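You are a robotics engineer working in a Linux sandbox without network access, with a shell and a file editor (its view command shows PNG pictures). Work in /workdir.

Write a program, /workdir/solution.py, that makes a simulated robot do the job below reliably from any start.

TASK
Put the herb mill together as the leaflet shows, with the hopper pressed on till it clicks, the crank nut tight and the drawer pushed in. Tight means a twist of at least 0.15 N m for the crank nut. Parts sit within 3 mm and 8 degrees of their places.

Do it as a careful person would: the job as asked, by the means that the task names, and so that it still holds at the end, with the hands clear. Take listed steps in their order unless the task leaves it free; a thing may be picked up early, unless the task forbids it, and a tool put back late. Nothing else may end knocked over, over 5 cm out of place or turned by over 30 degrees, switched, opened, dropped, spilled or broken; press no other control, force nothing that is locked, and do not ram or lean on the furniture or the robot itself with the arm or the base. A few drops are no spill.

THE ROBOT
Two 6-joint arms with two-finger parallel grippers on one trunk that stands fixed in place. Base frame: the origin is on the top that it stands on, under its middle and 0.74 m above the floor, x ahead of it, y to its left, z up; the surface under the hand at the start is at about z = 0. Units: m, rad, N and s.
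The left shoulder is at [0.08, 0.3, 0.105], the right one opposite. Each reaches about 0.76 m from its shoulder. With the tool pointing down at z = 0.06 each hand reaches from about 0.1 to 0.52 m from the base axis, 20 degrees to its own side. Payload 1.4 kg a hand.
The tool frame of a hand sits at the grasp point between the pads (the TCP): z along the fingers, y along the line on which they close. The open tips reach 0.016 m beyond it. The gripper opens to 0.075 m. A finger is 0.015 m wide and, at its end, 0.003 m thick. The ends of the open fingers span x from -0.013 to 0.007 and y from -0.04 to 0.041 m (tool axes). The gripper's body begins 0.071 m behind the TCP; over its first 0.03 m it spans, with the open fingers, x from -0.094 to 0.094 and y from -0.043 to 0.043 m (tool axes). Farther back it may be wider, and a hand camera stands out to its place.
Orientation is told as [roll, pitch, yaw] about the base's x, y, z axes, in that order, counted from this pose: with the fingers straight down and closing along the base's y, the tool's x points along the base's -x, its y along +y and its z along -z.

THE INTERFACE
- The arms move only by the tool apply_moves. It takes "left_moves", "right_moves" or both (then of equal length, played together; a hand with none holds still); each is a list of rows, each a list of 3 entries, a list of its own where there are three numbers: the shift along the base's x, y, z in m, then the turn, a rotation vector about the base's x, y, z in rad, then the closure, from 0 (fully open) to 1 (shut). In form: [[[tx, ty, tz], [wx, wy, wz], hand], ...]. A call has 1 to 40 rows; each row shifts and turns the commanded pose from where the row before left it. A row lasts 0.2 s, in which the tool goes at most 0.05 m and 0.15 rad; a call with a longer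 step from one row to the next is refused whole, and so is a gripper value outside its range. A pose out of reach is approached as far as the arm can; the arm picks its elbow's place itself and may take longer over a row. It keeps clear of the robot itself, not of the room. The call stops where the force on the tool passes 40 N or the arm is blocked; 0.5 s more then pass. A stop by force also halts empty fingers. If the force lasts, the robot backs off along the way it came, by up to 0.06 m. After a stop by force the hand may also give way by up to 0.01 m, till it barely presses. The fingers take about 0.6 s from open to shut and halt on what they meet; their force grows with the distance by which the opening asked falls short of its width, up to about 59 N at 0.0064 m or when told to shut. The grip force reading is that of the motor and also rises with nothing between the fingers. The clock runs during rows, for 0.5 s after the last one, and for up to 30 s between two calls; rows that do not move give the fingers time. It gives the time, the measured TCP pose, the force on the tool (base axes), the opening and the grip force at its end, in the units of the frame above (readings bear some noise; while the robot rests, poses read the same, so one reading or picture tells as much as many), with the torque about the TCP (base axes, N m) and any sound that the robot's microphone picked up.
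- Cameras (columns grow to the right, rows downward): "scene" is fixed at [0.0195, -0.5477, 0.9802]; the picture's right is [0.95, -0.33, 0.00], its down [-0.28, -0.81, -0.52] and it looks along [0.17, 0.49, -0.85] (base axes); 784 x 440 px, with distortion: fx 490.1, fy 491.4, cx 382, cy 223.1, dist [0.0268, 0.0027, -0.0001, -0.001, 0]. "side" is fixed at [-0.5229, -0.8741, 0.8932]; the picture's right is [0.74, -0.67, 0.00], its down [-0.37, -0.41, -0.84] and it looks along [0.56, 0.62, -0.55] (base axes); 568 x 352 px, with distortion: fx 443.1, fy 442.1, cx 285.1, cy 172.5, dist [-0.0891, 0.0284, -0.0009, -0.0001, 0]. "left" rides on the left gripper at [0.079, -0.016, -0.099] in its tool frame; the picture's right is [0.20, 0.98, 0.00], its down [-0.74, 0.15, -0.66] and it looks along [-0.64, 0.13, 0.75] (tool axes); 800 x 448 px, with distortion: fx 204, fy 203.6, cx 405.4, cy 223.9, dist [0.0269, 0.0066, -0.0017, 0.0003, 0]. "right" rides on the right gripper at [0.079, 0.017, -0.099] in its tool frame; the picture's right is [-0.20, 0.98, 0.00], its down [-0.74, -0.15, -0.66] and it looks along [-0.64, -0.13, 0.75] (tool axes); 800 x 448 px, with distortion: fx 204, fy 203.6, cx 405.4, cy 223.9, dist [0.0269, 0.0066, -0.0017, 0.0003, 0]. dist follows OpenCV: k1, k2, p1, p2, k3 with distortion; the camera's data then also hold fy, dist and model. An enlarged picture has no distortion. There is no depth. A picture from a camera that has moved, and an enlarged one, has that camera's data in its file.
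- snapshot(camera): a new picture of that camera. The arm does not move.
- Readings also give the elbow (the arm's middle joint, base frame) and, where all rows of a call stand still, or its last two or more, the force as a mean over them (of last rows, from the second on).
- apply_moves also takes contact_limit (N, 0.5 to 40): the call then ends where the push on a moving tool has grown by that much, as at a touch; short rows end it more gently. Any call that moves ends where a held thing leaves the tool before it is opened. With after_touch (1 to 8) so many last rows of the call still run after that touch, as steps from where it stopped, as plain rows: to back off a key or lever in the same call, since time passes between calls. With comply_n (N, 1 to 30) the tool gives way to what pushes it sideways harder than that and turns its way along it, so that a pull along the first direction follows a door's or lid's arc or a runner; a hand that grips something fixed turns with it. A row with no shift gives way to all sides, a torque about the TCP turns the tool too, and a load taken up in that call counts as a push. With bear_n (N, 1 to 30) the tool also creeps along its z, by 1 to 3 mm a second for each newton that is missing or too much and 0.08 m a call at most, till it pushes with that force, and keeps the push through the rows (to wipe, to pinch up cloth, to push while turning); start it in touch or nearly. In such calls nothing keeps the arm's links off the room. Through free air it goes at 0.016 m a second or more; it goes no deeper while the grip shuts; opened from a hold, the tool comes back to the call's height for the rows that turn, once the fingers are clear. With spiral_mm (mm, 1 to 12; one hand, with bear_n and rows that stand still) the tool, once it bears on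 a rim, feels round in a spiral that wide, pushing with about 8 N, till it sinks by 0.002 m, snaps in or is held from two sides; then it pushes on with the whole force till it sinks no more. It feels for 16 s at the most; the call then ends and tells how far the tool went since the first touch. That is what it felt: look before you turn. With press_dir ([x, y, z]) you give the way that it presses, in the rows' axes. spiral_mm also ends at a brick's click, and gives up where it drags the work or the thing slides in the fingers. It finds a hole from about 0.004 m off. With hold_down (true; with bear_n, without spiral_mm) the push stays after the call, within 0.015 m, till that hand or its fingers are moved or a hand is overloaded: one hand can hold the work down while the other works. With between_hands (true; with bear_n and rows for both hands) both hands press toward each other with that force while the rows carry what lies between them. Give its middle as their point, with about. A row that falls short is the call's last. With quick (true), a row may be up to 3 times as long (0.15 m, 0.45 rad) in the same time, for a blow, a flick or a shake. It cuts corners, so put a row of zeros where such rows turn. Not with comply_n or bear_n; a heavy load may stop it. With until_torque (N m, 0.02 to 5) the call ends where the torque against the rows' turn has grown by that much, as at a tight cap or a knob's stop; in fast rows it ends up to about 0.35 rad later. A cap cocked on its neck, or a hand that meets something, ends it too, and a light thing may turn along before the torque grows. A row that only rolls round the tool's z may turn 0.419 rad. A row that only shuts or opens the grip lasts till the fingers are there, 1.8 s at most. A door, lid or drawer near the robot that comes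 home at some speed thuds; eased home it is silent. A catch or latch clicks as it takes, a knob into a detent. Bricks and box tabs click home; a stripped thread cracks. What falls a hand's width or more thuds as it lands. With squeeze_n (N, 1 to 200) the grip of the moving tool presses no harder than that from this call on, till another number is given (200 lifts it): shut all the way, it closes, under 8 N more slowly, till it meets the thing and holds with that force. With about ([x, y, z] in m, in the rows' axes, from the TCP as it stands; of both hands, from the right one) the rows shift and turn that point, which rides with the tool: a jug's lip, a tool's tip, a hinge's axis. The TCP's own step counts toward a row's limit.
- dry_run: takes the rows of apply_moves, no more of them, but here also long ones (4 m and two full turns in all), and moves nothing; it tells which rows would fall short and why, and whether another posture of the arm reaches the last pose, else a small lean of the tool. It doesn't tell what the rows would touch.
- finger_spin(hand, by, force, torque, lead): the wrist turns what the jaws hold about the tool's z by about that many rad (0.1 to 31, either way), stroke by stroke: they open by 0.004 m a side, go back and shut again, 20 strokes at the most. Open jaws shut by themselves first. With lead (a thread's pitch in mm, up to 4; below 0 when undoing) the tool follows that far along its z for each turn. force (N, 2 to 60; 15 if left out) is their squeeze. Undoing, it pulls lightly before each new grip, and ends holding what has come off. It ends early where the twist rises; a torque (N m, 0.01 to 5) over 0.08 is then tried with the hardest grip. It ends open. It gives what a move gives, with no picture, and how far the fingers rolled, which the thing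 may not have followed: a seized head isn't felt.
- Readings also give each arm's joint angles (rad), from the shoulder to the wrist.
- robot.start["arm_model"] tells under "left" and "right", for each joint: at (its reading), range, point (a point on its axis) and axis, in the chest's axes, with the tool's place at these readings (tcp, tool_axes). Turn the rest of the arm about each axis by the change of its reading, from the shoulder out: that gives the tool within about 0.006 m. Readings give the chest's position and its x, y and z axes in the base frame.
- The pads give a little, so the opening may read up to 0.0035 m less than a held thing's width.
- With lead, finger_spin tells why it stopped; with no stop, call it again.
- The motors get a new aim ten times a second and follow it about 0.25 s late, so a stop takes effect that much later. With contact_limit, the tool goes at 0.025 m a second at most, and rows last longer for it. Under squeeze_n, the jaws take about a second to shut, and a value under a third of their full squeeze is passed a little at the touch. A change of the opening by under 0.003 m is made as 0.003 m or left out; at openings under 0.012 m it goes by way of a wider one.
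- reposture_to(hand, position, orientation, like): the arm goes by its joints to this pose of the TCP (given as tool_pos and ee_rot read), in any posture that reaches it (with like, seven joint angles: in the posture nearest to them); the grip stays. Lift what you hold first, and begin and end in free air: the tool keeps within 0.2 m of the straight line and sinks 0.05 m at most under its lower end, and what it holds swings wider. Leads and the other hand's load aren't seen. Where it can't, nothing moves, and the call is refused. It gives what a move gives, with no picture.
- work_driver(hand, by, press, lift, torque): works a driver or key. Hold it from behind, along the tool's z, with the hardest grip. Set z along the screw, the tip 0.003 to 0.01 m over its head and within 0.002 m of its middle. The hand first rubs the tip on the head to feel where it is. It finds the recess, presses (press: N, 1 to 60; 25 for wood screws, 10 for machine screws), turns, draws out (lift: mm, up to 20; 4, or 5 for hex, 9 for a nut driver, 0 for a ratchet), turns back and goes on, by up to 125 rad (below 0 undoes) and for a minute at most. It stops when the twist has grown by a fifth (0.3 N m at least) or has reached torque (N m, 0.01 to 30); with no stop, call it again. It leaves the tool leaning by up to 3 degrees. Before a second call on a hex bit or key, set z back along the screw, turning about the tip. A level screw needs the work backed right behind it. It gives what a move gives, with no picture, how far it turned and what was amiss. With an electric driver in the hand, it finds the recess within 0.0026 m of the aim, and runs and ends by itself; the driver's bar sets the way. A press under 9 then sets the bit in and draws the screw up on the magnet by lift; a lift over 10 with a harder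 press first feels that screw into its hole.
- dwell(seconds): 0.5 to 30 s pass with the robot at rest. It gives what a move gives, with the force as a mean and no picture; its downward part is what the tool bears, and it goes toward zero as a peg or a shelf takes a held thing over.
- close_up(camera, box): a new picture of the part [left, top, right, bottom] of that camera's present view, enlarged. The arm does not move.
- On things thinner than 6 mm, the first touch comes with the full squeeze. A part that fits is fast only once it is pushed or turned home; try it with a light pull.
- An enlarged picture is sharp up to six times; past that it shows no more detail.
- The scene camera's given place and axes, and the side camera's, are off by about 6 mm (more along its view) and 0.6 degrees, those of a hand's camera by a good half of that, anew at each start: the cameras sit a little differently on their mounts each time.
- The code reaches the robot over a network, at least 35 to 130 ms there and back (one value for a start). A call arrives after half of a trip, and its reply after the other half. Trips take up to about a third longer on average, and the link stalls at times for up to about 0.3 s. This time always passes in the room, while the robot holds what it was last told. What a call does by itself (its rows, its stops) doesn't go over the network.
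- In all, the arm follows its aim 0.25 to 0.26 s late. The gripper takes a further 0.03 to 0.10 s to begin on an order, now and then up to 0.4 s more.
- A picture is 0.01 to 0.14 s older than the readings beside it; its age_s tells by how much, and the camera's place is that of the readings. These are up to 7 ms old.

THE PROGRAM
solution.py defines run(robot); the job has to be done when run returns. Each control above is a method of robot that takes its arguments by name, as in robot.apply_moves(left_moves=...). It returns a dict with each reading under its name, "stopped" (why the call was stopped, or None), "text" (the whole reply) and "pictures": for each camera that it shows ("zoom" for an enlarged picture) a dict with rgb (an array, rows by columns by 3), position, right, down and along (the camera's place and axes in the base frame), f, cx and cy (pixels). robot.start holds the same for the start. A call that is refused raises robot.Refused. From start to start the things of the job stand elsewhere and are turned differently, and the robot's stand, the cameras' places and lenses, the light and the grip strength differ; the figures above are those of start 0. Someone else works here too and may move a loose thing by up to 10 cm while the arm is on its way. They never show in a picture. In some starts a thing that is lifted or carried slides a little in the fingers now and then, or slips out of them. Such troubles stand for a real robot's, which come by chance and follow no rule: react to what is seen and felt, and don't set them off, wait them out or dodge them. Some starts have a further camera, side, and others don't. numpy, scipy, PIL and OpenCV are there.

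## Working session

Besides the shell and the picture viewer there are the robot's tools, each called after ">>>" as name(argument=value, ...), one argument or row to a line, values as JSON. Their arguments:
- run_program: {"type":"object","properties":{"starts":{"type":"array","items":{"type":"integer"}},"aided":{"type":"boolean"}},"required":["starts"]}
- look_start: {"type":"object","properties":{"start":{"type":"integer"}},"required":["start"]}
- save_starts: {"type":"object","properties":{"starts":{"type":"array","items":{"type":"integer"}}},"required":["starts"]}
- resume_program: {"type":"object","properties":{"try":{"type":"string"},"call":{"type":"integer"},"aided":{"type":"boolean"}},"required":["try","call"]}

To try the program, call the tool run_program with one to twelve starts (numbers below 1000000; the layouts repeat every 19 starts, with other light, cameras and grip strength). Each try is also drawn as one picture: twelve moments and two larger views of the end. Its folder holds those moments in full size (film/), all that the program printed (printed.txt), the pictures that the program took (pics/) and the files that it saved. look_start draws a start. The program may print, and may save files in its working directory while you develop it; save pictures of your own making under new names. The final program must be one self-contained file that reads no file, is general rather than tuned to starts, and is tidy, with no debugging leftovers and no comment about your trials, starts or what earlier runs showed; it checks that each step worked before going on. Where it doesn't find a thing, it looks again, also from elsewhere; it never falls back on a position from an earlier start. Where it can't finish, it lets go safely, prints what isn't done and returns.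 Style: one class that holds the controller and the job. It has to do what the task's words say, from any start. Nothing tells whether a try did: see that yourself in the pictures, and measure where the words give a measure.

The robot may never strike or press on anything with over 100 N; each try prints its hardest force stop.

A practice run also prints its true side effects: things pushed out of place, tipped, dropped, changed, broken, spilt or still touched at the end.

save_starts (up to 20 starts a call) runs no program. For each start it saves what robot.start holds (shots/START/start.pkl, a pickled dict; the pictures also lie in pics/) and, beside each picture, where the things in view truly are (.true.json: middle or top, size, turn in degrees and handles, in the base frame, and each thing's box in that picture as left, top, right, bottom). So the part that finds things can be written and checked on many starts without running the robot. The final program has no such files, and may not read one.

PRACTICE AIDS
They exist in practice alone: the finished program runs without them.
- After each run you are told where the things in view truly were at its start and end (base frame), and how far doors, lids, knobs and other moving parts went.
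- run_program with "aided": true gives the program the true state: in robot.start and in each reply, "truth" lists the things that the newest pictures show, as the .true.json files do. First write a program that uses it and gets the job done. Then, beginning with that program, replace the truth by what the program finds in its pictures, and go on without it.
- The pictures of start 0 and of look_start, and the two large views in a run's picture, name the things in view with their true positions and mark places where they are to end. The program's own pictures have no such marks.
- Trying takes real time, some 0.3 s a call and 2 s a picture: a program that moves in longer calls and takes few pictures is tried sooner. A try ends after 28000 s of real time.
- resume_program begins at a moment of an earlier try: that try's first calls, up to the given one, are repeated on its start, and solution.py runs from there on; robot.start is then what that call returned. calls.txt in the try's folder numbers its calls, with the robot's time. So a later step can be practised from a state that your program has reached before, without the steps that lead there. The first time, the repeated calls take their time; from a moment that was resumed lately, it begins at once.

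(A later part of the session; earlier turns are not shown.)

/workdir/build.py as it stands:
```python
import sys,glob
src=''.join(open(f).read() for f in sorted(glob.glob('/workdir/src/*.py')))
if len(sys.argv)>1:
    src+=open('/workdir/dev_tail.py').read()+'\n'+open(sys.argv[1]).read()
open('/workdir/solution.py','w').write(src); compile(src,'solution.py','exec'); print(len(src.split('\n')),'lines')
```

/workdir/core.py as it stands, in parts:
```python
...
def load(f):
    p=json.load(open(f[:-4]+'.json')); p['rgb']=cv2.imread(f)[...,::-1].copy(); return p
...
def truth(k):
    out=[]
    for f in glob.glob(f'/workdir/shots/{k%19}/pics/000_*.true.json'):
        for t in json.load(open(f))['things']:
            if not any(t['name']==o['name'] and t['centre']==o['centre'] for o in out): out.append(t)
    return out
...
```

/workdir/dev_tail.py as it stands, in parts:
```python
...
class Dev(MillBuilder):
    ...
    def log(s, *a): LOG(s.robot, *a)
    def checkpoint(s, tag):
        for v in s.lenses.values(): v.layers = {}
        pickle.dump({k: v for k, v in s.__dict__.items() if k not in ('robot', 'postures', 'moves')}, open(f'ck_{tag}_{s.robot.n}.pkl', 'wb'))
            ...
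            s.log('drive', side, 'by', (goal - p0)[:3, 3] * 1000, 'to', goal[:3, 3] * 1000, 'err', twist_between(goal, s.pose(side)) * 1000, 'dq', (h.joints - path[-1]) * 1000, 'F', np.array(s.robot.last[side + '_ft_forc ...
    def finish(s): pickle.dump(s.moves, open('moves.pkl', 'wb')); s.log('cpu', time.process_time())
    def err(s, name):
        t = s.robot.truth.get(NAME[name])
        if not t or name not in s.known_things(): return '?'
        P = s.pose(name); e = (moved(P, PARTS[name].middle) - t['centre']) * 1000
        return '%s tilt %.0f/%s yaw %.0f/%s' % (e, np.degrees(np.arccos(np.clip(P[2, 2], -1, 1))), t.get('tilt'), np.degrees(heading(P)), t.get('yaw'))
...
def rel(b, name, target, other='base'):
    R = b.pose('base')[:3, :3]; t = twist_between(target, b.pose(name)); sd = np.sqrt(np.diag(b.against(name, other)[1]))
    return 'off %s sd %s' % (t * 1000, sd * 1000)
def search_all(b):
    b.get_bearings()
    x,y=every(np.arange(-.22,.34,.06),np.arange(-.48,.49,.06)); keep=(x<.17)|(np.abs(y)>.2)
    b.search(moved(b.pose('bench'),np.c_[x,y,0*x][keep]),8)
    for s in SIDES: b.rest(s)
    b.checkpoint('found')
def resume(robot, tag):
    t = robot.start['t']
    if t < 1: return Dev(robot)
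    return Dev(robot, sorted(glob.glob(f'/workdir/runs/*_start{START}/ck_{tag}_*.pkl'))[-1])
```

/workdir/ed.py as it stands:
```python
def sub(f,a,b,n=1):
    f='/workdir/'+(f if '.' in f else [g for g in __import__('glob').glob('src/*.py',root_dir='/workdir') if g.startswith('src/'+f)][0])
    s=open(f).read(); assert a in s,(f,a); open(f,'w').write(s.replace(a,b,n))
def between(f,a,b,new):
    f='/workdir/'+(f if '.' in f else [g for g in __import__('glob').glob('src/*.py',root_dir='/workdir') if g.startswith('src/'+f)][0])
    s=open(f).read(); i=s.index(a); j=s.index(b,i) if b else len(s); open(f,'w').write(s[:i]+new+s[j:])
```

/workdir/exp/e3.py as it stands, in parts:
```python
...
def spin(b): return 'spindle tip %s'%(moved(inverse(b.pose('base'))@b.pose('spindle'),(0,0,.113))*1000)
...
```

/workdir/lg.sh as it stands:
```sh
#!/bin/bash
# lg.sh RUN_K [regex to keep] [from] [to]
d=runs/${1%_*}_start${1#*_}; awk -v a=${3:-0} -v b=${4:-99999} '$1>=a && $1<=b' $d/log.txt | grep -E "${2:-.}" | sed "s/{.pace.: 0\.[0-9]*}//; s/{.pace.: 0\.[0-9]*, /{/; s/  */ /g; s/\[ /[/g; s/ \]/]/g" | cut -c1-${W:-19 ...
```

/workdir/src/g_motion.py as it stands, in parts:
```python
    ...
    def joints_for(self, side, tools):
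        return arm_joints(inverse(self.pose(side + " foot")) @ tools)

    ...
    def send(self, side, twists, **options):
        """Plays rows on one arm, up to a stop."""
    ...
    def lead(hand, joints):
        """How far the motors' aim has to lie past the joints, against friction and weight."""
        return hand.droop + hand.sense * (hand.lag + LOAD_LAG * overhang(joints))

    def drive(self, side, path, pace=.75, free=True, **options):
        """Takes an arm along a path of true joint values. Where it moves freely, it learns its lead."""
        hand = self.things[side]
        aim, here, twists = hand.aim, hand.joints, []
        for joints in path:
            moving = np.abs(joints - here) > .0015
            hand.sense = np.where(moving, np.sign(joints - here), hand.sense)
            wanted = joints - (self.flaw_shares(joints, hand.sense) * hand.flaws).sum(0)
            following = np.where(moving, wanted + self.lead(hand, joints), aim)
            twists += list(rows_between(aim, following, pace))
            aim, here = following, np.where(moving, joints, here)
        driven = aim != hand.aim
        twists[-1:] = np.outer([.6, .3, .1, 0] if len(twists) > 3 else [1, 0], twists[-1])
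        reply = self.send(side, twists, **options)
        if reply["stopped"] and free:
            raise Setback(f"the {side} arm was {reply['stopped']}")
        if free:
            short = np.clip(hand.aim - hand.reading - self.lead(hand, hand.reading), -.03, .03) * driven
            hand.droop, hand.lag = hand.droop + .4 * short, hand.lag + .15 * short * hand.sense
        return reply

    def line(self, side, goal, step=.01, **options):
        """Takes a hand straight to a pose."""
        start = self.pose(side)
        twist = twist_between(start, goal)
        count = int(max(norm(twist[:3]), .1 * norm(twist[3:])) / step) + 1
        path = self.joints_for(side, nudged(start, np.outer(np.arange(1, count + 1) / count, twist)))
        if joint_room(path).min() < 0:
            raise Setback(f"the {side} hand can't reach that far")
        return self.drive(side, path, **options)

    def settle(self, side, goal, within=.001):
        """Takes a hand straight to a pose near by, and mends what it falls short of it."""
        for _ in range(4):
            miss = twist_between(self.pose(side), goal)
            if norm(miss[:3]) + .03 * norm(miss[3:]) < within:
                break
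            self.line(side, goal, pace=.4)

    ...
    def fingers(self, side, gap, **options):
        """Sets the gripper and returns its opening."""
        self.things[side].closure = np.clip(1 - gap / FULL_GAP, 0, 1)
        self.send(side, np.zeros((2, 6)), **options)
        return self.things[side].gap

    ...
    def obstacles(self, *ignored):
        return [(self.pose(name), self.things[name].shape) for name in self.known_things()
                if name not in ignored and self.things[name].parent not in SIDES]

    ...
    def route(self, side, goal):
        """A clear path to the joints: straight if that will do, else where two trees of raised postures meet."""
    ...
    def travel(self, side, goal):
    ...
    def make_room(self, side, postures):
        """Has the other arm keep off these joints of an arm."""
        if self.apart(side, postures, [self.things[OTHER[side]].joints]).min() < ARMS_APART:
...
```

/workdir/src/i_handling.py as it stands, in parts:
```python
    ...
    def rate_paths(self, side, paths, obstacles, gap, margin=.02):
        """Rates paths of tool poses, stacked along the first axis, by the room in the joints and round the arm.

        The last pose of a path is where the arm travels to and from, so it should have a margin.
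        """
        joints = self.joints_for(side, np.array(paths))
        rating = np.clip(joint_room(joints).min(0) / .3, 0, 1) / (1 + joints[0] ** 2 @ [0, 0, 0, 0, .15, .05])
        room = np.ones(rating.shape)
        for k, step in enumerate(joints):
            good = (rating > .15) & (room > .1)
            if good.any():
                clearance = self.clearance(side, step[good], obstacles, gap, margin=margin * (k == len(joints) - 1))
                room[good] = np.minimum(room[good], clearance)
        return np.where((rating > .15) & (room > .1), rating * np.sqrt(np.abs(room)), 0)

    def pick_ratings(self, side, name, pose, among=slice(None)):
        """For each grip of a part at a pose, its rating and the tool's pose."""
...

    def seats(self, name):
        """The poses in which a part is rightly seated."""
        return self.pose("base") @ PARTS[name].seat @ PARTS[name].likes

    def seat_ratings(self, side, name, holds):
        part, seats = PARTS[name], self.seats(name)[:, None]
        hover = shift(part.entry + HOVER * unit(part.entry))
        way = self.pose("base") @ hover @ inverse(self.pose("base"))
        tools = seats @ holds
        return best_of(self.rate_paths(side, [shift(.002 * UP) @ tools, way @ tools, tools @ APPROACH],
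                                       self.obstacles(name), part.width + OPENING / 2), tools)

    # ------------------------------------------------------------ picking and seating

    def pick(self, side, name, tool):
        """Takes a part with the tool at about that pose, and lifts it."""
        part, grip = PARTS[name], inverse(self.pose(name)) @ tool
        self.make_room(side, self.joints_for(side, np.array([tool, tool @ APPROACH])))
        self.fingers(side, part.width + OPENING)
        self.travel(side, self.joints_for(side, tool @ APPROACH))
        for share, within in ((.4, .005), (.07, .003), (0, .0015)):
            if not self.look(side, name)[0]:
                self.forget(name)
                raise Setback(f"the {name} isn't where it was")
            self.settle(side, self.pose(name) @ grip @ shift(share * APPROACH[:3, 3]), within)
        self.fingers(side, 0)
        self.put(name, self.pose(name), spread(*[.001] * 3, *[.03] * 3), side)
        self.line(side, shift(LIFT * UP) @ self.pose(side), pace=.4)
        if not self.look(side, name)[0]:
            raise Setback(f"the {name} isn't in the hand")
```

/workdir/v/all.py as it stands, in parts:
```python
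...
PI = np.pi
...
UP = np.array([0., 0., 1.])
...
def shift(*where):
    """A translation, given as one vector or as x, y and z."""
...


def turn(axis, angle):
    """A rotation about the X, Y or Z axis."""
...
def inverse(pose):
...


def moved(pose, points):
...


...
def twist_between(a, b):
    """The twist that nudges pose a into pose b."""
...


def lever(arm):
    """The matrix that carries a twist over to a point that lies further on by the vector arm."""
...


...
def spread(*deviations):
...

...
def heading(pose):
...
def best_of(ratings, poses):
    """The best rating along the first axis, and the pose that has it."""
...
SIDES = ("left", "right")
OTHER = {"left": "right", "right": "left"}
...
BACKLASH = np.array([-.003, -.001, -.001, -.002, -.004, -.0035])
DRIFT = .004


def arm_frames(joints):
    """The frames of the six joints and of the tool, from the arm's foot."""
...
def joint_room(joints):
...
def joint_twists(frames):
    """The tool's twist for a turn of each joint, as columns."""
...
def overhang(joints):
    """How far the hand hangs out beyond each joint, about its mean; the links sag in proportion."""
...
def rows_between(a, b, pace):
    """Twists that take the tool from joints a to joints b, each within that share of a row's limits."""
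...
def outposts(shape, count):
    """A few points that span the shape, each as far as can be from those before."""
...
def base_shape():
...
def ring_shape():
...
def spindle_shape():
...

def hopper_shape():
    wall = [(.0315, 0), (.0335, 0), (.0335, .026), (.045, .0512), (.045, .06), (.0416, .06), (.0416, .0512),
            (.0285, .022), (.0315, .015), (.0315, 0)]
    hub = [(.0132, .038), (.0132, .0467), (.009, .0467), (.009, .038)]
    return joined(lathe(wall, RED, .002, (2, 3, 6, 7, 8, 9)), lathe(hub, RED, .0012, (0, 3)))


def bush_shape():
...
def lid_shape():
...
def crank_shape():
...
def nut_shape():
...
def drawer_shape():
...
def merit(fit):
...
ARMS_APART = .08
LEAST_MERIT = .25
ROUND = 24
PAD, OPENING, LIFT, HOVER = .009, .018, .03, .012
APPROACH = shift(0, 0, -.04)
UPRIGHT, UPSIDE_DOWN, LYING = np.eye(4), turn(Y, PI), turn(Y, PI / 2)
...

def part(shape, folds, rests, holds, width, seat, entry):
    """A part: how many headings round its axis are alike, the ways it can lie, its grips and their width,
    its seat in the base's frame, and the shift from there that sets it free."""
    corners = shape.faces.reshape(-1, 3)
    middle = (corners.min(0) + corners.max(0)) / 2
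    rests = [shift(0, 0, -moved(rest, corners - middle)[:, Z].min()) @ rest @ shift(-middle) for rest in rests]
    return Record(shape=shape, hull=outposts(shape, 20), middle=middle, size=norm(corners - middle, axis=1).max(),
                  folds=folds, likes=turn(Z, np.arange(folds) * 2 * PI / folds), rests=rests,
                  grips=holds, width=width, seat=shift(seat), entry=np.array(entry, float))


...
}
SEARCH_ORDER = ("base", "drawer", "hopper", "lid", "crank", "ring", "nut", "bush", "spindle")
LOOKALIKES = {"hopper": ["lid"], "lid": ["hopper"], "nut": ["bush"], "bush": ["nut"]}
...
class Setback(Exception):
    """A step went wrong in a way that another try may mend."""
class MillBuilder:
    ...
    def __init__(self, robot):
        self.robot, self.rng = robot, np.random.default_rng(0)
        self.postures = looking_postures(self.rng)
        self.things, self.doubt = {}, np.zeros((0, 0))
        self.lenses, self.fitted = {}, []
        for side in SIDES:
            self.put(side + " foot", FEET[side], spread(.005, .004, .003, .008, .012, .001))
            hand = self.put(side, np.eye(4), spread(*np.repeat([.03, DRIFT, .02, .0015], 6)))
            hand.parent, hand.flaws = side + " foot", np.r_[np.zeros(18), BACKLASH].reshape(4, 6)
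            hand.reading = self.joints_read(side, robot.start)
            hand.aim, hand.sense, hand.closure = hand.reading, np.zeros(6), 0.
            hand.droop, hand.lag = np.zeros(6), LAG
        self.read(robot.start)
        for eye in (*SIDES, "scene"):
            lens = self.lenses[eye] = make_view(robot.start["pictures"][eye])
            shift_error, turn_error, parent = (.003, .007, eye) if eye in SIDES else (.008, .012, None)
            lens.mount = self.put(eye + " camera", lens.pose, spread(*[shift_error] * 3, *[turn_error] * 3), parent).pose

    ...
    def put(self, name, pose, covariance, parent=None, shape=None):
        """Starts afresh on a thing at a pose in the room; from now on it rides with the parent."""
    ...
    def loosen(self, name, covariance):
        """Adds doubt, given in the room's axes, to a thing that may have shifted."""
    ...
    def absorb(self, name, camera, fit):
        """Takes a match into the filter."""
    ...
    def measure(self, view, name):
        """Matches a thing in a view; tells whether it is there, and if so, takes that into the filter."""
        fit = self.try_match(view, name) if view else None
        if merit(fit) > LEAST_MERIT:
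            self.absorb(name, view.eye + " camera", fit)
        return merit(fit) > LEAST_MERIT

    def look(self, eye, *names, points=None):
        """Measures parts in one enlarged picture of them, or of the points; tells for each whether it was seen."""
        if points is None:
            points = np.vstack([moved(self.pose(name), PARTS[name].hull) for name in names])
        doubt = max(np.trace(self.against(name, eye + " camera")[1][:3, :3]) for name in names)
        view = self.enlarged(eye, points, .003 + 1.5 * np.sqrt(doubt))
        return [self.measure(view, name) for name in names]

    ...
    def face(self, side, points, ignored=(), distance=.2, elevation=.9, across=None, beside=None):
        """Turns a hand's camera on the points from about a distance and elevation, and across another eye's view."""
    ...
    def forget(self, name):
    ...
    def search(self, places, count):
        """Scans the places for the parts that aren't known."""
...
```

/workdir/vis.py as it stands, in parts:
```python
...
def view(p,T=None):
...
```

```bash
cd /workdir
cat > t_e.py <<'E'
from ed import *
between('e','def part(shape','SEARCH_ORDER','''def part(shape, folds, rests, holds, width, seat, gates=(), way=UP):
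    """A part: how many headings round its axis are alike, the ways it can lie, its grips and their width,
    its seat in the base's frame, and the way out of there.

    Each gate is a narrow on the way in: how far from the seat, the part that forms it, and the play it leaves.
    """
    corners = shape.faces.reshape(-1, 3)
    middle = (corners.min(0) + corners.max(0)) / 2
    rests = [shift(0, 0, -moved(rest, corners - middle)[:, Z].min()) @ rest @ shift(-middle) for rest in rests]
    return Record(shape=shape, hull=outposts(shape, 20), middle=middle, size=norm(corners - middle, axis=1).max(),
                  folds=folds, likes=turn(Z, np.arange(folds) * 2 * PI / folds), rests=rests,
                  grips=holds, width=width, seat=shift(seat), gates=gates, way=np.array(way))


TILTS, ALL_TILTS = np.arange(-45, 61, 7.5), np.arange(-180, 180, 7.5)
PARTS = {
    "base": part(base_shape(), 1, [UPRIGHT], grips([(0, 0, .069)], range(0, 360, 15), TILTS), .062, (0, 0, 0)),
    "ring": part(ring_shape(), 2, [UPRIGHT, UPSIDE_DOWN, turn(X, PI / 2)],
                 grips([(0, 0, .021)], range(0, 180, 15), ALL_TILTS), .047, (0, 0, .058), [(.0115, "base", .0008)]),
    "spindle": part(spindle_shape(), ROUND, [UPRIGHT, turn(Y, 1.693)],
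                    grips([(0, 0, .072), (0, 0, .055)], [0], ALL_TILTS), .0116, (0, 0, .046),
                    [(.036, "base", .004), (.024, "base", .002), (.008, "base", .0008)]),
    "hopper": part(hopper_shape(), ROUND, [UPRIGHT, UPSIDE_DOWN, turn(Y, 1.35)],
                   grips([(0, .0433, .056)], [0, 180], ALL_TILTS), .0034, (0, 0, .058),
                   [(.101, "spindle", .008), (.063, "spindle", .002), (.0375, "spindle", .002), (.0115, "base", .0008)]),
    "bush": part(bush_shape(), ROUND, [UPRIGHT, UPSIDE_DOWN, LYING],
                 grips([(0, 0, .017), (0, 0, .013)], [0], ALL_TILTS), .023, (0, 0, .097),
                 [(.062, "spindle", .0015), (.0485, "spindle", .001), (.0365, "spindle", .0008), (.0077, "hopper", .0008)]),
    "lid": part(lid_shape(), ROUND, [UPRIGHT, UPSIDE_DOWN], grips([(0, 0, .021)], [0], TILTS), .026, (0, 0, .1125),
                [(.0465, "spindle", .0015), (.033, "spindle", .001), (.021, "spindle", .0008)]),
    "crank": part(crank_shape(), 1, [UPRIGHT, turn(X, PI / 2), turn(X, -PI / 2)],
                  grips([(0, 0, .011)], [0, 180], TILTS), .0224, (0, 0, .1335),
                  [(.0255, "spindle", .0008), (.0115, "spindle", .0006)]),
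    "nut": part(nut_shape(), ROUND, [UPRIGHT, UPSIDE_DOWN, LYING], grips([(0, 0, .012)], [0], ALL_TILTS), .025,
                (0, 0, .1455), [(.0135, "spindle", .0006)]),
    "drawer": part(drawer_shape(), 1, [UPRIGHT], grips([(0, -.0348, .026)], [0, 180], TILTS), .008, (0, -.0192, .012),
                   [(.0873, "base", .001)], (0, -1, 0)),
}
''')
sub('e','LEAST_MERIT = .25','LEAST_MERIT, GOOD_MERIT = .25, .36')
sub('i',"rating = np.clip(joint_room(joints).min(0) / .3, 0, 1) / (1 + joints[0] ** 2 @ [0, 0, 0, 0, .15, .05])",
 "strain = joints[0] ** 2 @ [0, 0, 0, 0, .15, .05] + .4 * (1 + paths[0][..., Z, Z])\n        rating = np.clip(joint_room(joints).min(0) / .3, 0, 1) / (1 + strain)")
between('i','    def seats(self',None,'''    def seats(self, name):
        """The poses in the base's frame in which a part is rightly seated."""
        if name != "crank":
            return PARTS[name].seat @ PARTS[name].likes
        shank = heading(inverse(self.pose("base")) @ self.pose("spindle"))
        return PARTS[name].seat @ turn(Z, shank + np.arange(4) * PI / 2)

    def seat_ratings(self, side, name, holds):
        """For each of the grips, the rating of seating a part with it, and the tool's pose in the seat."""
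        part, base, seats = PARTS[name], self.pose("base"), self.seats(name)[:, None]
        tools, hover = base @ seats @ holds, base @ shift(part.way * (part.gates[0][0] + HOVER)) @ seats @ holds
        return best_of(self.rate_paths(side, [shift(.002 * UP) @ tools, hover, tools @ APPROACH],
                                       self.obstacles(name), part.width + OPENING / 2), tools)

    # ------------------------------------------------------------ picking and letting go

    def pick(self, side, name, tool):
        """Takes a part with the tool at about that pose, and lifts it."""
        part, grip = PARTS[name], inverse(self.pose(name)) @ tool
        self.make_room(side, self.joints_for(side, np.array([tool, tool @ APPROACH])))
        self.fingers(side, part.width + OPENING)
        self.travel(side, self.joints_for(side, tool @ APPROACH))
        for share, within in ((.4, .005), (.07, .003), (0, .0015)):
            if not self.look(side, name)[0]:
                self.forget(name)
                raise Setback(f"the {name} isn't where it was")
            self.settle(side, self.pose(name) @ grip @ shift(share * APPROACH[:3, 3]), within)
        self.fingers(side, 0)
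        self.put(name, self.pose(name), spread(*[.001] * 3, *[.03] * 3), side)
        self.line(side, shift(LIFT * UP) @ self.pose(side), pace=.4)
        self.check_hold(side, name)

    def may_have_slid(self, side, name, amount):
        """Adds the doubt that a held part has slid along the pads or turned between them."""
        axes = np.kron(np.eye(2), self.pose(side)[:3, :3])
        carry = lever(self.pose(name)[:3, 3] - moved(self.pose(side), PAD * UP)) @ axes
        self.loosen(name, carry @ spread(1, .1, 1, 4, 20, 4) @ carry.T * amount ** 2)

    def check_hold(self, side, name):
        """Finds a held part anew in the fingers."""
        self.may_have_slid(side, name, .004)
        if abs(self.things[side].gap - PARTS[name].width + .0005) > .0025 or self.look(side, name)[0] < GOOD_MERIT:
            raise Setback(f"the {name} isn't well in the hand")

    def let_go(self, side, name, parent=None):
        """Opens a hand a little and draws it back from the part."""
        self.fingers(side, PARTS[name].width + OPENING / 2)
        self.put(name, self.pose(name), spread(.001, .001, .002, .04, .04, .02), parent)
        self.line(side, self.pose(side) @ APPROACH, pace=.4)

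    # ------------------------------------------------------------ seating

    def over_seat(self, name, seat, height, guide="base"):
        """The pose of a part at a height over its seat, centred on the axis of the guiding part."""
        pose = self.pose("base") @ shift(height * PARTS[name].way) @ seat
        if guide == "base":
            return pose
        bore = HUB_HEIGHT * UP * (name == "hopper")
        aside = moved(inverse(self.pose(guide)) @ pose, bore) * [1, 1, 0]
        return shift(-self.pose(guide)[:3, :3] @ aside) @ pose

    def watch(self, side, name, seat, height, guide):
        """Looks with both hands at a held part and its guide; returns how far it is aside of its way, and its height."""
        points = np.vstack([moved(pose, PARTS[name].hull)
                            for pose in (self.pose(name), self.over_seat(name, seat, max(0, height - HOVER)))])
        if guide == "spindle":
            points = np.vstack([points, moved(self.pose(guide), np.outer([.09, .113], UP))])
        names = [guide, "ring", name] if name == "spindle" else [guide, name]
        if max(self.look(eye, *names, points=points)[-1] for eye in (side, OTHER[side])) < LEAST_MERIT:
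            self.check_hold(side, name)
        way = self.pose("base")[:3, :3] @ PARTS[name].way
        miss = twist_between(self.over_seat(name, seat, height, guide), self.pose(name))
        return norm(np.cross(miss[:3], way)) + .02 * norm(miss[3:]), height + miss[:3] @ way

    def steer(self, side, name, seat, height, guide):
        """Moves a held part to a height over its seat, and watches it there."""
        free = min(height, self.height(name, seat)) > PARTS[name].gates[0][0] + .001
        self.line(side, self.over_seat(name, seat, height, guide) @ inverse(self.things[name].pose), pace=.3, free=free)
        self.may_have_slid(side, name, .0003 if free else .0008)
        if "spindle" in self.fitted and not free:
            lean = .004 if "bush" in self.fitted else .02
            self.loosen("spindle", spread(.0002, .0002, .0001, lean, lean, .0001))
        return self.watch(side, name, seat, height, guide)

    def height(self, name, seat):
        return (inverse(self.pose("base")) @ self.pose(name) - seat)[:3, 3] @ PARTS[name].way

    def bring(self, side, name):
        """Carries a held part to just before its seat, with the other hand's camera on it; returns the seat."""
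        part, grip = PARTS[name], inverse(self.things[name].pose)
        rating, tools = self.seat_ratings(side, name, grip[None])
        if not rating[0]:
            raise Setback(f"the {name} can't be seated with this grip")
        seat = inverse(self.pose("base")) @ tools[0] @ inverse(grip)
        poses = np.array([self.over_seat(name, seat, height) for height in (part.gates[0][0] + HOVER, 0)])
        path = self.joints_for(side, poses @ grip)
        self.make_room(side, path)
        self.face(OTHER[side], moved(poses, part.hull).reshape(-1, 3), [name, *self.fitted], distance=.17, elevation=.45,
                  across=(poses[0] @ grip @ self.things[side + " camera"].pose)[:3, 3],
                  beside=np.vstack([path, np.linspace(self.things[side].joints, path[0], 6)]))
        self.travel(side, self.joints_for(side, shift(.01 * UP) @ poses[0] @ grip))
        self.check_hold(side, name)
        self.watch(side, name, seat, part.gates[0][0] + HOVER, part.gates[0][1])
        return seat

    def pass_gate(self, side, name, seat, gate, guide, play):
        """Lines a held part up before a narrow and takes it through, feeling for the way where it catches."""
        for _ in range(3):
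            for _ in range(4):
                if self.steer(side, name, seat, gate + .003, guide)[0] < play:
                    break
            if self.steer(side, name, seat, gate - .006, guide)[1] < gate - .002:
                return
            way = self.pose("base")[:3, :3] @ PARTS[name].way
            self.send(side, np.zeros((3, 6)), bear_n=6, spiral_mm=3, press_dir=(-way).tolist())
            self.things[side].aim = self.things[side].reading
            self.may_have_slid(side, name, .002)
            if self.watch(side, name, seat, gate, guide)[1] < gate - .002:
                return
        raise Setback(f"the {name} won't go in")
''')
sub('b','def hopper_shape','HUB_HEIGHT = .038\n\n\ndef hopper_shape')
sub('b','[(.0132, .038), (.0132, .0467), (.009, .0467), (.009, .038)]','[(.0132, HUB_HEIGHT), (.0132, .0467), (.009, .0467), (.009, HUB_HEIGHT)]')
sub('h','''tells whether it is there, and if so, takes that into the filter."""''','''if it is there, takes that into the filter and returns the merit, else 0."""''')
sub('h','''            self.absorb(name, view.eye + " camera", fit)
        return merit(fit) > LEAST_MERIT''','''            self.absorb(name, view.eye + " camera", fit)
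            return merit(fit)
        return 0''')
sub('h','tells for each whether it was seen','returns their merits')
sub('f','self.lenses, self.fitted = {}, []','self.lenses, self.fitted = {}, ["base"]')
sub('g','''        if free:
            short = np.clip(hand.aim - hand.reading - self.lead(hand, hand.reading), -.03, .03) * driven
''','''        if free:
            short = (hand.aim - hand.reading - self.lead(hand, hand.reading)) * driven
            if np.abs(short).max() > .07:
                raise Setback(f"something is in the {side} arm's way")
''')
sub('dev_tail.py',"    def finish(s)",'''    def watch(s, side, name, seat, height, guide):
        r = super().watch(side, name, seat, height, guide)
        s.log('WATCH', name, 'h %.1f -> %.1f aside %.1f' % (height * 1000, r[1] * 1000, r[0] * 1000), rel(s, name, s.over_seat(name, seat, height, guide), guide), 'gap %.1f' % (s.things[side].gap * 1000), spin(s) if 'spindle' in s.fitted else ''); return r
    def finish(s)''')
sub('dev_tail.py',"def search_all",'''def spin(b): return 'tip %s'%(moved(inverse(b.pose('base'))@b.pose('spindle'),(0,0,.113))*1000)
def search_all''')
E
python3 t_e.py; cat > exp/seat.py <<'E'
def plan(b,name):
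    opts=[]
    for side in SIDES:
        p,pt=b.pick_ratings(side,name,b.pose(name)); q,qt=b.seat_ratings(side,name,PARTS[name].grips); i=(p*q).argmax(); opts.append((p[i]*q[i],side,pt[i],qt[i],i))
    r,side,pt,qt,i=max(opts,key=lambda o:o[0]); g=PARTS[name].grips[i]; b.log('PLAN',name,r,side,'tilt',np.degrees(np.arctan2(-g[2,0],-g[2,2])))
    return side,pt
def simple(b,name,last=-.003):
    side,pt=plan(b,name); b.pick(side,name,pt); seat=b.bring(side,name); b.checkpoint('over'+name)
    for g in PARTS[name].gates: b.pass_gate(side,name,seat,*g)
    b.steer(side,name,seat,last,g[1]); b.let_go(side,name,'base'); b.fitted.append(name)
    for eye in SIDES: b.look(eye,'base',name)
    b.log('END',name,rel(b,name,b.over_seat(name,seat,0)),b.err(name),b.err('base'),spin(b))
    b.checkpoint(name); return side
E
cat > exp/r3.py <<'E'
def run(robot):
    b=resume(robot,'ring'); b.fitted=['base','ring']
    try:
        for name in ('spindle','hopper'): simple(b,name)
    finally: b.finish()
E
cat exp/seat.py exp/r3.py > exp/e3.py; python3 build.py exp/e3.py
```

```text
1703 lines
```

>>> resume_program(
  try="014_start0",
  call=108,
  aided=true,
)

```text
start 0: the program ran to its end; ended at 295 s after 118 calls; force stops 0; side effects: none; picture: runs/025_start0/film.png
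truly, at the start (base frame, m): mill base middle [0.356, -0.025, 0.035], turned -60.0 degrees; ring burr middle [0.2, 0.041, 0.012], turned -126.0 degrees; burr spindle middle [0.13, 0.167, 0.056], turned 5.0 degrees; bearing bush middle [0.327, -0.212, 0.018], turned -63.0 degrees; hopper lid middle [0.378, -0.376, 0.019], turned 75.0 degrees; mill crank middle [0.145, -0.132, 0.017], turned 58.0 degrees; mill drawer middle [0.37, 0.364, 0.027], turned 150.0 degrees; mill hopper middle [0.253, 0.221, 0.038], turned -71.0 degrees; crank nut middle [0.293, -0.415, 0.015], turned -161.0 degrees; parts board middle [0.316, 0.277, 0.009], turned -90.0 degrees; parts board middle [0.318, -0.303, 0.004], turned -90.0 degrees; leaflet middle [0.578, -0.012, 0.133], turned -90.0 degrees
truly, at the end (base frame, m): mill base middle [0.356, -0.025, 0.035], turned -60.0 degrees; ring burr middle [0.366, -0.019, 0.07], turned 121.0 degrees; burr spindle middle [0.366, -0.019, 0.106], turned -25.0 degrees; bearing bush middle [0.327, -0.212, 0.018], turned -63.0 degrees; hopper lid middle [0.378, -0.376, 0.019], turned 75.0 degrees; mill crank middle [0.145, -0.132, 0.017], turned 58.0 degrees; mill drawer middle [0.37, 0.364, 0.027], turned 150.0 degrees; mill hopper middle [0.366, -0.019, 0.089], turned -105.0 degrees; crank nut middle [0.293, -0.415, 0.015], turned -161.0 degrees; leaflet middle [0.578, -0.012, 0.133], turned -90.0 degrees; parts board middle [0.316, 0.277, 0.009], turned -90.0 degrees; parts board middle [0.318, -0.303, 0.004], turned -90.0 degrees
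```

```bash
cd /workdir; W=170 ./lg.sh 025_0 'PLAN|WATCH|REPLY|END' | sed 's/ sd \[[^]]*\]//'
```

```text
 108 0.0 PLAN spindle 0.8983989766595425 left tilt 22.500000000000007
 125 218.0 WATCH spindle h 48.0 -> 49.5 aside 10.4 off [-9.1 3.8 1.6 17.7 20.8 -3.1] gap 11.0 
 128 219.8 WATCH spindle h 39.0 -> 33.5 aside 6.2 off [-5.6 1.4 -5.4 15. 17.3 -5.8] gap 11.0 
 131 221.5 WATCH spindle h 39.0 -> 37.3 aside 1.6 off [-1.4 0.5 -1.7 5.4 2.9 -1.8] gap 11.0 
 134 223.2 WATCH spindle h 30.0 -> 28.9 aside 2.9 off [-2.1 1.3 -1.1 17.5 14.2 -1.4] gap 11.0 
 137 224.8 WATCH spindle h 27.0 -> 22.1 aside 3.5 off [-2.4 1.6 -4.9 19.9 25.7 -0.2] gap 11.0 
 140 226.3 WATCH spindle h 27.0 -> 22.1 aside 3.8 off [-0.9 3.1 -4.9 23.8 17.3 4.5] gap 11.0 
 143 227.8 WATCH spindle h 27.0 -> 22.3 aside 1.5 off [-0.3 1.2 -4.7 6.6 6. 1.6] gap 11.0 
 146 229.3 WATCH spindle h 18.0 -> 18.9 aside 1.1 off [-0.8 0.5 0.9 8. 4.4 0.5] gap 11.0 
 149 230.8 WATCH spindle h 11.0 -> 9.2 aside 2.0 off [-1.5 0.9 -1.8 10.3 7.2 -0.6] gap 11.0 
 152 232.2 WATCH spindle h 11.0 -> 9.2 aside 2.0 off [-1.6 0.9 -1.8 10.6 6. -0.2] gap 11.0 
 155 233.7 WATCH spindle h 11.0 -> 9.1 aside 2.0 off [-1.5 1. -1.8 10.8 5.8 -0.6] gap 11.0 
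 158 235.2 WATCH spindle h 11.0 -> 9.1 aside 3.0 off [-2. 1.6 -1.8 19.8 16.3 1.] gap 11.0 
 161 236.7 WATCH spindle h 2.0 -> 1.0 aside 2.2 off [-1.7 1. -1. 9.5 11.5 1.3] gap 11.0 
 164 238.2 WATCH spindle h -3.0 -> 1.1 aside 1.9 off [-1.5 0.8 4.1 2.1 6.1 1.7] gap 11.0 
 168 242.1 END spindle off [0.7 -0.7 1.9 -5.4 -13.4 2.9] [1. -4.3 -0.3] tilt 0/0 yaw -30/-25.0 [-1. -4.2 1.2] tilt 1/0 yaw -61/-60.0 tip [-0.
 168 242.1 PLAN hopper 0.8523349684170807 right tilt 37.50000000000001
 186 271.3 WATCH hopper h 113.0 -> 118.4 aside 2.6 off [-1.3 -1.8 5.4 -9. 20.1 -3.5] gap 3.0 tip [-0.3 -0.8 160.9]
 189 273.1 WATCH hopper h 104.0 -> 101.3 aside 3.6 off [-3. -1.3 -2.6 -10.6 12.5 7.5] gap 3.0 tip [-0.3 -0.9 160.9]
 192 274.6 WATCH hopper h 95.0 -> 93.9 aside 2.3 off [-2.1 -0.7 -1. -2.4 5.5 -1.1] gap 3.0 tip [-0.4 -0.9 160.9]
 195 276.3 WATCH hopper h 66.0 -> 65.3 aside 3.1 off [2.2 -2. -0.7 -2.2 -0.4 -5.5] gap 3.0 tip [-0.4 -1.8 160.9]
 198 277.7 WATCH hopper h 66.0 -> 66.0 aside 2.3 off [-0.4 2.1 0. -0.8 -4.3 1.5] gap 3.0 tip [-0.4 -1.9 160.9]
 201 279.1 WATCH hopper h 66.0 -> 67.3 aside 1.4 off [-1.2 0.2 1.4 5.1 -1.8 2.3] gap 3.0 tip [-0.4 -1.7 160.9]
 204 281.0 WATCH hopper h 57.0 -> 58.0 aside 2.6 off [1.2 -2.2 1. -5.2 -4.8 -3.5] gap 3.0 tip [-0.5 -2.4 160.9]
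 207 282.8 WATCH hopper h 40.5 -> 37.2 aside 2.0 off [-1.5 -1.1 -3.2 -4.4 6.3 -4.9] gap 3.0 tip [0.2 -1.4 161.]
 210 284.2 WATCH hopper h 31.5 -> 33.2 aside 1.5 off [-1.3 -0.5 1.8 -1.1 3.4 1.6] gap 3.0 tip [-0.2 -1.3 161.1]
 213 286.0 WATCH hopper h 14.5 -> 15.1 aside 1.1 off [-0.8 -0.5 0.6 1.1 -0.3 6.6] gap 3.0 tip [-0.1 -1.2 161.1]
 216 287.4 WATCH hopper h 14.5 -> 13.6 aside 0.7 off [-0.4 -0.4 -0.9 2.4 4.3 -4.4] gap 3.0 tip [-0. -1. 161.2]
 219 289.2 WATCH hopper h 5.5 -> 4.9 aside 1.4 off [-1.4 -0.1 -0.6 -2.4 1.8 3.4] gap 3.0 tip [-0. -0.9 161.2]
 222 290.6 WATCH hopper h -3.0 -> 1.1 aside 0.9 off [-0.8 -0.1 4.1 -2. -1.8 3.9] gap 3.0 tip [-0.1 -0.9 161.2]
 226 294.4 END hopper off [1.2 1.3 0.7 -4.7 -19.6 0.4] [1.6 -2.2 1.3] tilt 1/0 yaw -31/-105.0 [-0.9 -3.9 1.4] tilt 1/0 yaw -61/-60.0 tip [-0.
```

```bash
cd /workdir; python3 - <<'E'
from core import *
print([(k,t['tilt'],t['foot_top_z'][0]) for k in range(19) for t in truth(k) if t['name']=='mill base' and (t['tilt'] or t['foot_top_z'][0])])
E
cat > exp/r3.py <<'E'
def run(robot):
    b=resume(robot,'hopper')
    try:
        tools=b.pose('hopper')@PARTS['hopper'].likes[:,None]@grips([(0,0,.0497)],[0],TILTS[TILTS>0])@shift(-.006,0,PAD-.014)
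        side='right'; r,t=best_of(b.rate_paths(side,[tools,tools@APPROACH,tools@APPROACH@APPROACH],b.obstacles(),.019),tools); b.log(r*100); grip=inverse(b.pose('hopper'))@t[r.argmax()]
        b.fingers(side,.019); b.travel(side,b.joints_for(side,b.pose('hopper')@grip@APPROACH@APPROACH))
        for share,within in ((.5,.003),(.05,.002),(0,.001)):
            b.look(side,'hopper','spindle'); b.settle(side,b.pose('hopper')@grip@shift(share*APPROACH[:3,3]),within)
        b.look('left','hopper',side,points=moved(b.pose('hopper'),PARTS['hopper'].hull)); h=b.things[side]; P0=b.pose(side); q0=h.reading.copy(); a0=h.aim.copy()
        for f in (6,12,18,24,30):
            r=b.send(side,np.zeros((5,6)),bear_n=f,press_dir=[0,0,-1]); b.log('BEAR',f,twist_between(P0,b.pose(side))*1000,r[side+'_ft_force'],[k for k in r if 'sound' in k or 'heard' in k])
            b.look('left','base','hopper'); b.log('BEAR',b.err('hopper'))
            if 'click' in r['text']: break
        b.log('BEAR dq',(h.reading-q0)*1000,(a0-q0)*1000); q1=h.reading.copy(); h.aim=h.reading
        b.line(side,b.pose(side)@APPROACH,free=False); b.line(side,b.pose(side)@APPROACH,free=False); b.line(side,b.pose(side)@inverse(APPROACH),free=False)
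        b.line(side,b.pose(side)@APPROACH)
        b.checkpoint('pressed')
    finally: b.finish()
E
cat exp/seat.py exp/r3.py > exp/e3.py; python3 build.py exp/e3.py
```

```text
[]
1716 lines
```

>>> resume_program(
  try="025_start0",
  call=226,
  aided=true,
)

```text
start 0: the program crashed; ended at 324 s after 25 calls; force stops 0; side effects: mill spindle is still touched; mill hopper is still touched; picture: runs/026_start0/film.png
truly, at the start (base frame, m): mill base middle [0.356, -0.025, 0.035], turned -60.0 degrees; ring burr middle [0.2, 0.041, 0.012], turned -126.0 degrees; burr spindle middle [0.13, 0.167, 0.056], turned 5.0 degrees; bearing bush middle [0.327, -0.212, 0.018], turned -63.0 degrees; hopper lid middle [0.378, -0.376, 0.019], turned 75.0 degrees; mill crank middle [0.145, -0.132, 0.017], turned 58.0 degrees; mill drawer middle [0.37, 0.364, 0.027], turned 150.0 degrees; mill hopper middle [0.253, 0.221, 0.038], turned -71.0 degrees; crank nut middle [0.293, -0.415, 0.015], turned -161.0 degrees; parts board middle [0.316, 0.277, 0.009], turned -90.0 degrees; parts board middle [0.318, -0.303, 0.004], turned -90.0 degrees; leaflet middle [0.578, -0.012, 0.133], turned -90.0 degrees
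truly, at the end (base frame, m): mill base middle [0.356, -0.025, 0.035], turned -60.0 degrees; ring burr middle [0.366, -0.019, 0.07], turned 120.0 degrees; burr spindle middle [0.369, -0.02, 0.107], turned -28.0 degrees; bearing bush middle [0.327, -0.212, 0.018], turned -63.0 degrees; hopper lid middle [0.378, -0.376, 0.019], turned 75.0 degrees; mill crank middle [0.145, -0.132, 0.017], turned 58.0 degrees; mill drawer middle [0.37, 0.364, 0.027], turned 150.0 degrees; mill hopper middle [0.367, -0.019, 0.088], turned -106.0 degrees; crank nut middle [0.293, -0.415, 0.015], turned -161.0 degrees; leaflet middle [0.578, -0.012, 0.133], turned -90.0 degrees; parts board middle [0.316, 0.277, 0.009], turned -90.0 degrees; parts board middle [0.318, -0.303, 0.004], turned -90.0 degrees
Traceback (most recent call last):
  File "solution.py", line 1713, in run
    b.line(side,b.pose(side)@APPROACH)
    ~~~~~~^^^^^^^^^^^^^^^^^^^^^^^^^^^^
  File "solution.py", line 1095, in line
    return self.drive(side, path, **options)
           ~~~~~~~~~~^^^^^^^^^^^^^^^^^^^^^^^
  File "solution.py", line 1652, in drive
    try: return super().drive(side, path, *a, **k)
                ~~~~~~~~~~~~~^^^^^^^^^^^^^^^^^^^^^
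  File "solution.py", line 1083, in drive
    raise Setback(f"something is in the {side} arm's way")
<run_path>.Setback: something is in the right arm's way
```

```bash
cd /workdir; W=190 ./lg.sh 026_0 'BEAR|REPLY|drive|match left' | sed 's/ sd \[[^]]*\]//'
```

```text
 228 298.7 drive right by [33. -53.1 34.] to [355.3 -61.1 194.4] err [1. -0.6 0.9 3.5 -13.1 -0.6] dq [-0.7 -9.7 10.6 -13. 4.3 -2.1] F [-4.7 -2.1 -4.3] 
 230 301.4 drive right by [6.5 25.8 -52.3] to [363.7 -33. 142.3] err [1.9 1.6 4.7 13.1 -19. -2.5] dq [1.1 -10.9 1.3 -14.3 2.9 2.8] F [0.3 -0.1 2.6] 
 231 302.4 drive right by [-1.9 -1.6 -4.7] to [363.7 -33. 142.3] err [-0.4 0.2 0.7 2.6 -1. -2.2] dq [0.7 -3.4 2.4 -2.3 0. 3.4] F [0.2 -0.4 1.9] 
 233 303.9 drive right by [2.9 7.4 -17.] to [366.2 -24.4 126.7] err [0.9 0.4 0. 0.9 4.1 2.5] dq [-2.5 6.7 -9.2 6.1 -5.1 -3.2] F [1.1 -1.1 2.1] 
 235 305.1 drive right by [-0.4 0.4 -2.4] to [366.4 -23.4 125.] err [1.6 0.5 -0.3 -0.5 -2.3 -0.2] dq [-0.8 4.7 -4.8 -0.9 1.4 -1.5] F [0.2 0. 2.3] 
 236 306.1 drive right by [-1.6 -0.5 0.3] to [366.4 -23.4 125.] err [0.2 0.4 -0.5 -1.1 -2.1 -3.2] dq [1.7 0.1 2.2 -4.2 4.1 3.7] F [5.2 3.3 1.9] 
 237 306.1 match left hopper score 0.42 sur 4 n 334 d [-1.4 2.5 1.2 -0.4 2.6 -1.2] px/mm 3.2
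 237 306.1 match left right score 0.26 sur 11 n 160 d [-1.2 -1.1 0.1 0.4 1.6 20.8] px/mm 3.3
 238 307.9 BEAR 6 [-0.5 -0.4 -2.7 11.3 -14.6 -2.5] [3.2, 1.1, 5.3] []
 239 307.9 match left base score 0.56 sur 3 n 68 d [1.4 -0.9 -0.9 2. -2.8 -0.6] px/mm 3.2
 239 307.9 match left hopper score 0.37 sur 3 n 325 d [-0.3 1. 0.3 -2.8 5.8 0.5] px/mm 3.3
 239 307.9 BEAR [1.2 -2.6 1.1] tilt 0/0 yaw -31/-105.0
 240 309.7 BEAR 12 [-0.4 -0.1 -3.5 33.4 -38.8 -4.4] [2.0, -0.3, 9.4] []
 241 309.7 match left base score 0.58 sur 1 n 68 d [0.4 -1.4 -0.9 1.1 -1. -0.1] px/mm 3.2
 241 309.7 match left hopper score 0.38 sur 3 n 320 d [-0.3 0.5 0.2 -4.7 5.6 0.7] px/mm 3.3
 241 309.7 BEAR [0.2 -2.6 1.1] tilt 0/0 yaw -31/-106.0
 242 311.5 BEAR 18 [2.4 4.6 -4.8 71.5 -66.6 -2.9] [0.1, -2.8, 14.0] []
 243 311.5 match left base score 0.57 sur 1 n 67 d [0.4 -1.2 -0.9 1.4 -1.5 -0.9] px/mm 3.2
 243 311.5 match left hopper score 0.39 sur 5 n 317 d [-0.6 3. 1.3 -2.2 3.7 0.4] px/mm 3.3
 243 311.5 BEAR [0.2 -3.6 1.] tilt 0/2 yaw -31/-106.0
 244 313.3 BEAR 24 [2. 4.4 -5.8 89.8 -88.9 -4.6] [-3.8, -6.5, 21.4] []
 245 313.3 match left base score 0.56 sur 1 n 66 d [0.4 -1.3 -0.8 1.1 -1.1 -0.9] px/mm 3.2
 245 313.3 match left hopper score 0.39 sur 5 n 314 d [-0.5 3. 1.3 -2. 3.5 0.7] px/mm 3.3
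 245 313.3 BEAR [0.2 -3.5 1.] tilt 0/2 yaw -31/-106.0
 246 315.1 BEAR 30 [2. 4.2 -10.6 105.8 -93.6 -8.7] [-6.4, -10.5, 27.3] []
 247 315.1 match left base score 0.57 sur 1 n 67 d [0.3 -1.2 -0.9 1.4 -1.2 -1.] px/mm 3.2
 247 315.1 match left hopper score 0.39 sur 5 n 304 d [-0.5 3. 1.4 -2.3 2.1 0.4] px/mm 3.3
 247 315.1 BEAR [0.2 -3.4 1.] tilt 0/2 yaw -31/-107.0
 247 315.1 BEAR dq [-3. -98. 214.6 -264.6 -17.1 16.1] [1.2 -25.5 14.2 -9.7 5.6 8.4]
 248 317.2 REPLY ['heard: snap']
 248 317.2 drive right by [-9.1 -22.7 31.6] to [359.4 -41.5 145.5] err [12.1 25.3 -29.1 45.1 -25.7 35.5] dq [21.4 69.7 60.6 -178.2 -24.6 0.1] F [2.6 7.1 4.3] {'free': False}
 249 319.2 drive right by [-9.1 -24.4 30.3] to [362.4 -40.6 146.7] err [9. 24.1 -30.3 33.1 -17.9 44.4] dq [25.4 73.1 57.7 -162.8 -24.3 -6.1] F [3.4 6.3 3.2] {'free': False}
 250 321.4 drive right by [8.5 25.8 -29.4] to [379.9 9.3 87.1] err [3.8 -11.1 13.5 -6.8 20.8 -43.3] dq [-24.8 -19.6 -37.8 70.5 5.3 20.6] F [-14.8 -22.2 29.4] {'free': False}
 251 323.5 drive right by [-9. -25.2 29.7] to [374.8 -27. 130.3] err [5.6 20. -24.2 28.8 0.6 24.8] dq [21.2 66.4 32.6 -120.5 -21.1 12.5] F [0.6 4.8 7.] 
```

```bash
cd /workdir; cat > t2.py <<'E'
from core import *
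import re
np.set_printoptions(precision=1,suppress=True,linewidth=200)
A=[];y=[]
for run in ('025_start0','022_start5','023_start5','024_start0','020_start0'):
    M=pickle.load(open(f'runs/{run}/moves.pkl','rb')); F=[np.array(re.search(r' F \[([^\]]*)\]',l)[1].split(),float) for l in open(f'runs/{run}/log.txt') if ' drive ' in l]
    a=[];b=[]
    for m,f in zip(M,F):
        q,aim=m[4],m[5]
        if np.abs(aim-q).max()<1e-9: continue
        Ji=np.linalg.inv(joint_twists(arm_frames(q))).T[:3]
        a.append(np.c_[Ji*(aim-q),Ji,Ji[:,1:4]*overhang(q)[1:4]]); b.append(f)
    a=np.vstack(a); b=np.concatenate(b); lam=np.diag([0]*6+[1]*9)*.5
    k=np.linalg.lstsq(np.vstack([a,lam]),np.r_[b,np.zeros(15)],rcond=None)[0]; print(run,len(b),k[:6],k[6:],'rms %.2f of %.2f'%((a@k-b).std(),b.std()))
E
python3 t2.py
```

```text
025_start0 132 [-24.1 -24.4 -27.6   1.7  13.3  -5.7] [-0.1  0.3  0.5  0.4 -0.  -0.1 -0.6 -1.1 -0.7] rms 1.01 of 3.06
022_start5 201 [-27.6 -31.1 -27.9 -16.2   9.7  -5. ] [ 0.1 -0.5 -0.4 -0.6  1.3 -0.4  1.6  2.  -0.8] rms 1.10 of 3.07
023_start5 114 [-19.2 -29.3 -30.2  -2.8  -2.3 -11.9] [ 0.1 -0.2 -0.3 -0.4  0.3 -0.3  1.9  0.4  0.4] rms 0.71 of 2.37
024_start0 108 [-32.3 -25.8 -29.1   1.7  -8.1   4.5] [-0.  -0.1  0.1 -0.1  0.1 -0.1 -1.   0.4  0.4] rms 1.20 of 4.09
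020_start0 42 [-67.7 -32.  -29.7  11.4 -15.8 -24.9] [-0.3  1.6  1.9  2.2  0.7 -0.1 -2.1 -0.4  0.5] rms 1.28 of 5.06
```

```bash
cd /workdir; cat > t_e.py <<'E'
from ed import *
sub('a','DRIFT = .004','DRIFT = .004\nSTIFFNESS = np.array([80, 80, 80, 10, 10, 10])')
sub('g','    def line(self','''    def push(self, side, force, pace=.2):
        """Has a hand press harder by a force, without turning it."""
        hand = self.things[side]
        effort = joint_twists(arm_frames(hand.joints))[:3].T @ force / STIFFNESS
        return self.send(side, np.vstack([rows_between(hand.aim, hand.aim + effort, pace), np.zeros((2, 6))]))

    def line(self''')
between('exp/r3.py','        for f in (6,','    finally','''        J=joint_twists(arm_frames(h.joints)); r=b.robot.last; w0=np.r_[r[side+'_ft_force'],r[side+'_moment']]
        for f in range(1,6):
            r=b.push(side,-5*UP); w=np.r_[r[side+'_ft_force'],r[side+'_moment']]; b.log('BEAR',5*f,twist_between(P0,b.pose(side))*1000,w[:3],'tau',joint_twists(arm_frames(h.reading)).T@w*100,'dq',(h.aim-h.reading)*1000)
            b.look('left','base','hopper'); b.log('BEAR',b.err('hopper'))
            if 'heard' in r['text']: break
        b.line(side,P0@APPROACH); b.line(side,b.pose(side)@APPROACH)
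        b.look('left','base','hopper'); b.log('BEAR',b.err('hopper'))
        b.checkpoint('pressed')
''')
E
python3 t_e.py; cat exp/seat.py exp/r3.py > exp/e3.py; python3 build.py exp/e3.py
```

```text
1723 lines
```

>>> resume_program(
  try="025_start0",
  call=226,
  aided=true,
)

```text
start 0: the program crashed; ended at 310 s after 14 calls; force stops 0; side effects: none; picture: runs/027_start0/film.png
truly, at the start (base frame, m): mill base middle [0.356, -0.025, 0.035], turned -60.0 degrees; ring burr middle [0.2, 0.041, 0.012], turned -126.0 degrees; burr spindle middle [0.13, 0.167, 0.056], turned 5.0 degrees; bearing bush middle [0.327, -0.212, 0.018], turned -63.0 degrees; hopper lid middle [0.378, -0.376, 0.019], turned 75.0 degrees; mill crank middle [0.145, -0.132, 0.017], turned 58.0 degrees; mill drawer middle [0.37, 0.364, 0.027], turned 150.0 degrees; mill hopper middle [0.253, 0.221, 0.038], turned -71.0 degrees; crank nut middle [0.293, -0.415, 0.015], turned -161.0 degrees; parts board middle [0.316, 0.277, 0.009], turned -90.0 degrees; parts board middle [0.318, -0.303, 0.004], turned -90.0 degrees; leaflet middle [0.578, -0.012, 0.133], turned -90.0 degrees
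truly, at the end (base frame, m): mill base middle [0.356, -0.025, 0.035], turned -60.0 degrees; ring burr middle [0.366, -0.019, 0.07], turned 121.0 degrees; burr spindle middle [0.366, -0.019, 0.106], turned -25.0 degrees; bearing bush middle [0.327, -0.212, 0.018], turned -63.0 degrees; hopper lid middle [0.378, -0.376, 0.019], turned 75.0 degrees; mill crank middle [0.145, -0.132, 0.017], turned 58.0 degrees; mill drawer middle [0.37, 0.364, 0.027], turned 150.0 degrees; mill hopper middle [0.366, -0.019, 0.089], turned -105.0 degrees; crank nut middle [0.293, -0.415, 0.015], turned -161.0 degrees; leaflet middle [0.578, -0.012, 0.133], turned -90.0 degrees; parts board middle [0.318, -0.303, 0.004], turned -90.0 degrees; parts board middle [0.316, 0.277, 0.009], turned -90.0 degrees
Traceback (most recent call last):
  File "solution.py", line 1714, in run
    J=joint_twists(arm_frames(h.joints)); r=b.robot.last; w0=np.r_[r[side+'_ft_force'],r[side+'_moment']]
                                                                   ~^^^^^^^^^^^^^^^^^^
KeyError: 'right_ft_force'
```

```bash
cd /workdir; W=220 ./lg.sh 027_0 'BEAR|REPLY|drive' 235 | sed 's/ sd \[[^]]*\]//'
```

```text
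 236 306.4 drive right by [0. 0.1 -2.5] to [366.4 -23.5 125.] err [0.1 -0.7 1.8 1.9 -4.9 -0.] dq [-0.9 -5.7 1.2 -0. 1.1 -1.6] F [-3.8 -2.7 -1.9] 
 237 307.4 drive right by [-0.1 0.7 -1.8] to [366.4 -23.5 125.] err [-1.1 -1.6 0.1 -5.2 5.1 -6.2] dq [-0.4 -1.6 -0.3 7.7 3.2 5.1] F [-3. -3. -2.1] 
 238 308.6 drive right by [1.1 1.6 -0.1] to [366.4 -23.5 125.] err [-0.7 -0.6 -1.8 -4.9 6.3 2.8] dq [-0.3 4.1 -0.4 5.1 -1.5 -2.9] F [-4.5 -3. -2.6] 
 239 309.5 drive right by [0.7 0.6 1.8] to [366.4 -23.5 125.] err [1.5 1. 0. 4.5 -4. 1.] dq [-0.9 1.8 -0.8 -6.7 -1.7 -1.4] F [0.7 0.9 -1.2] 
```

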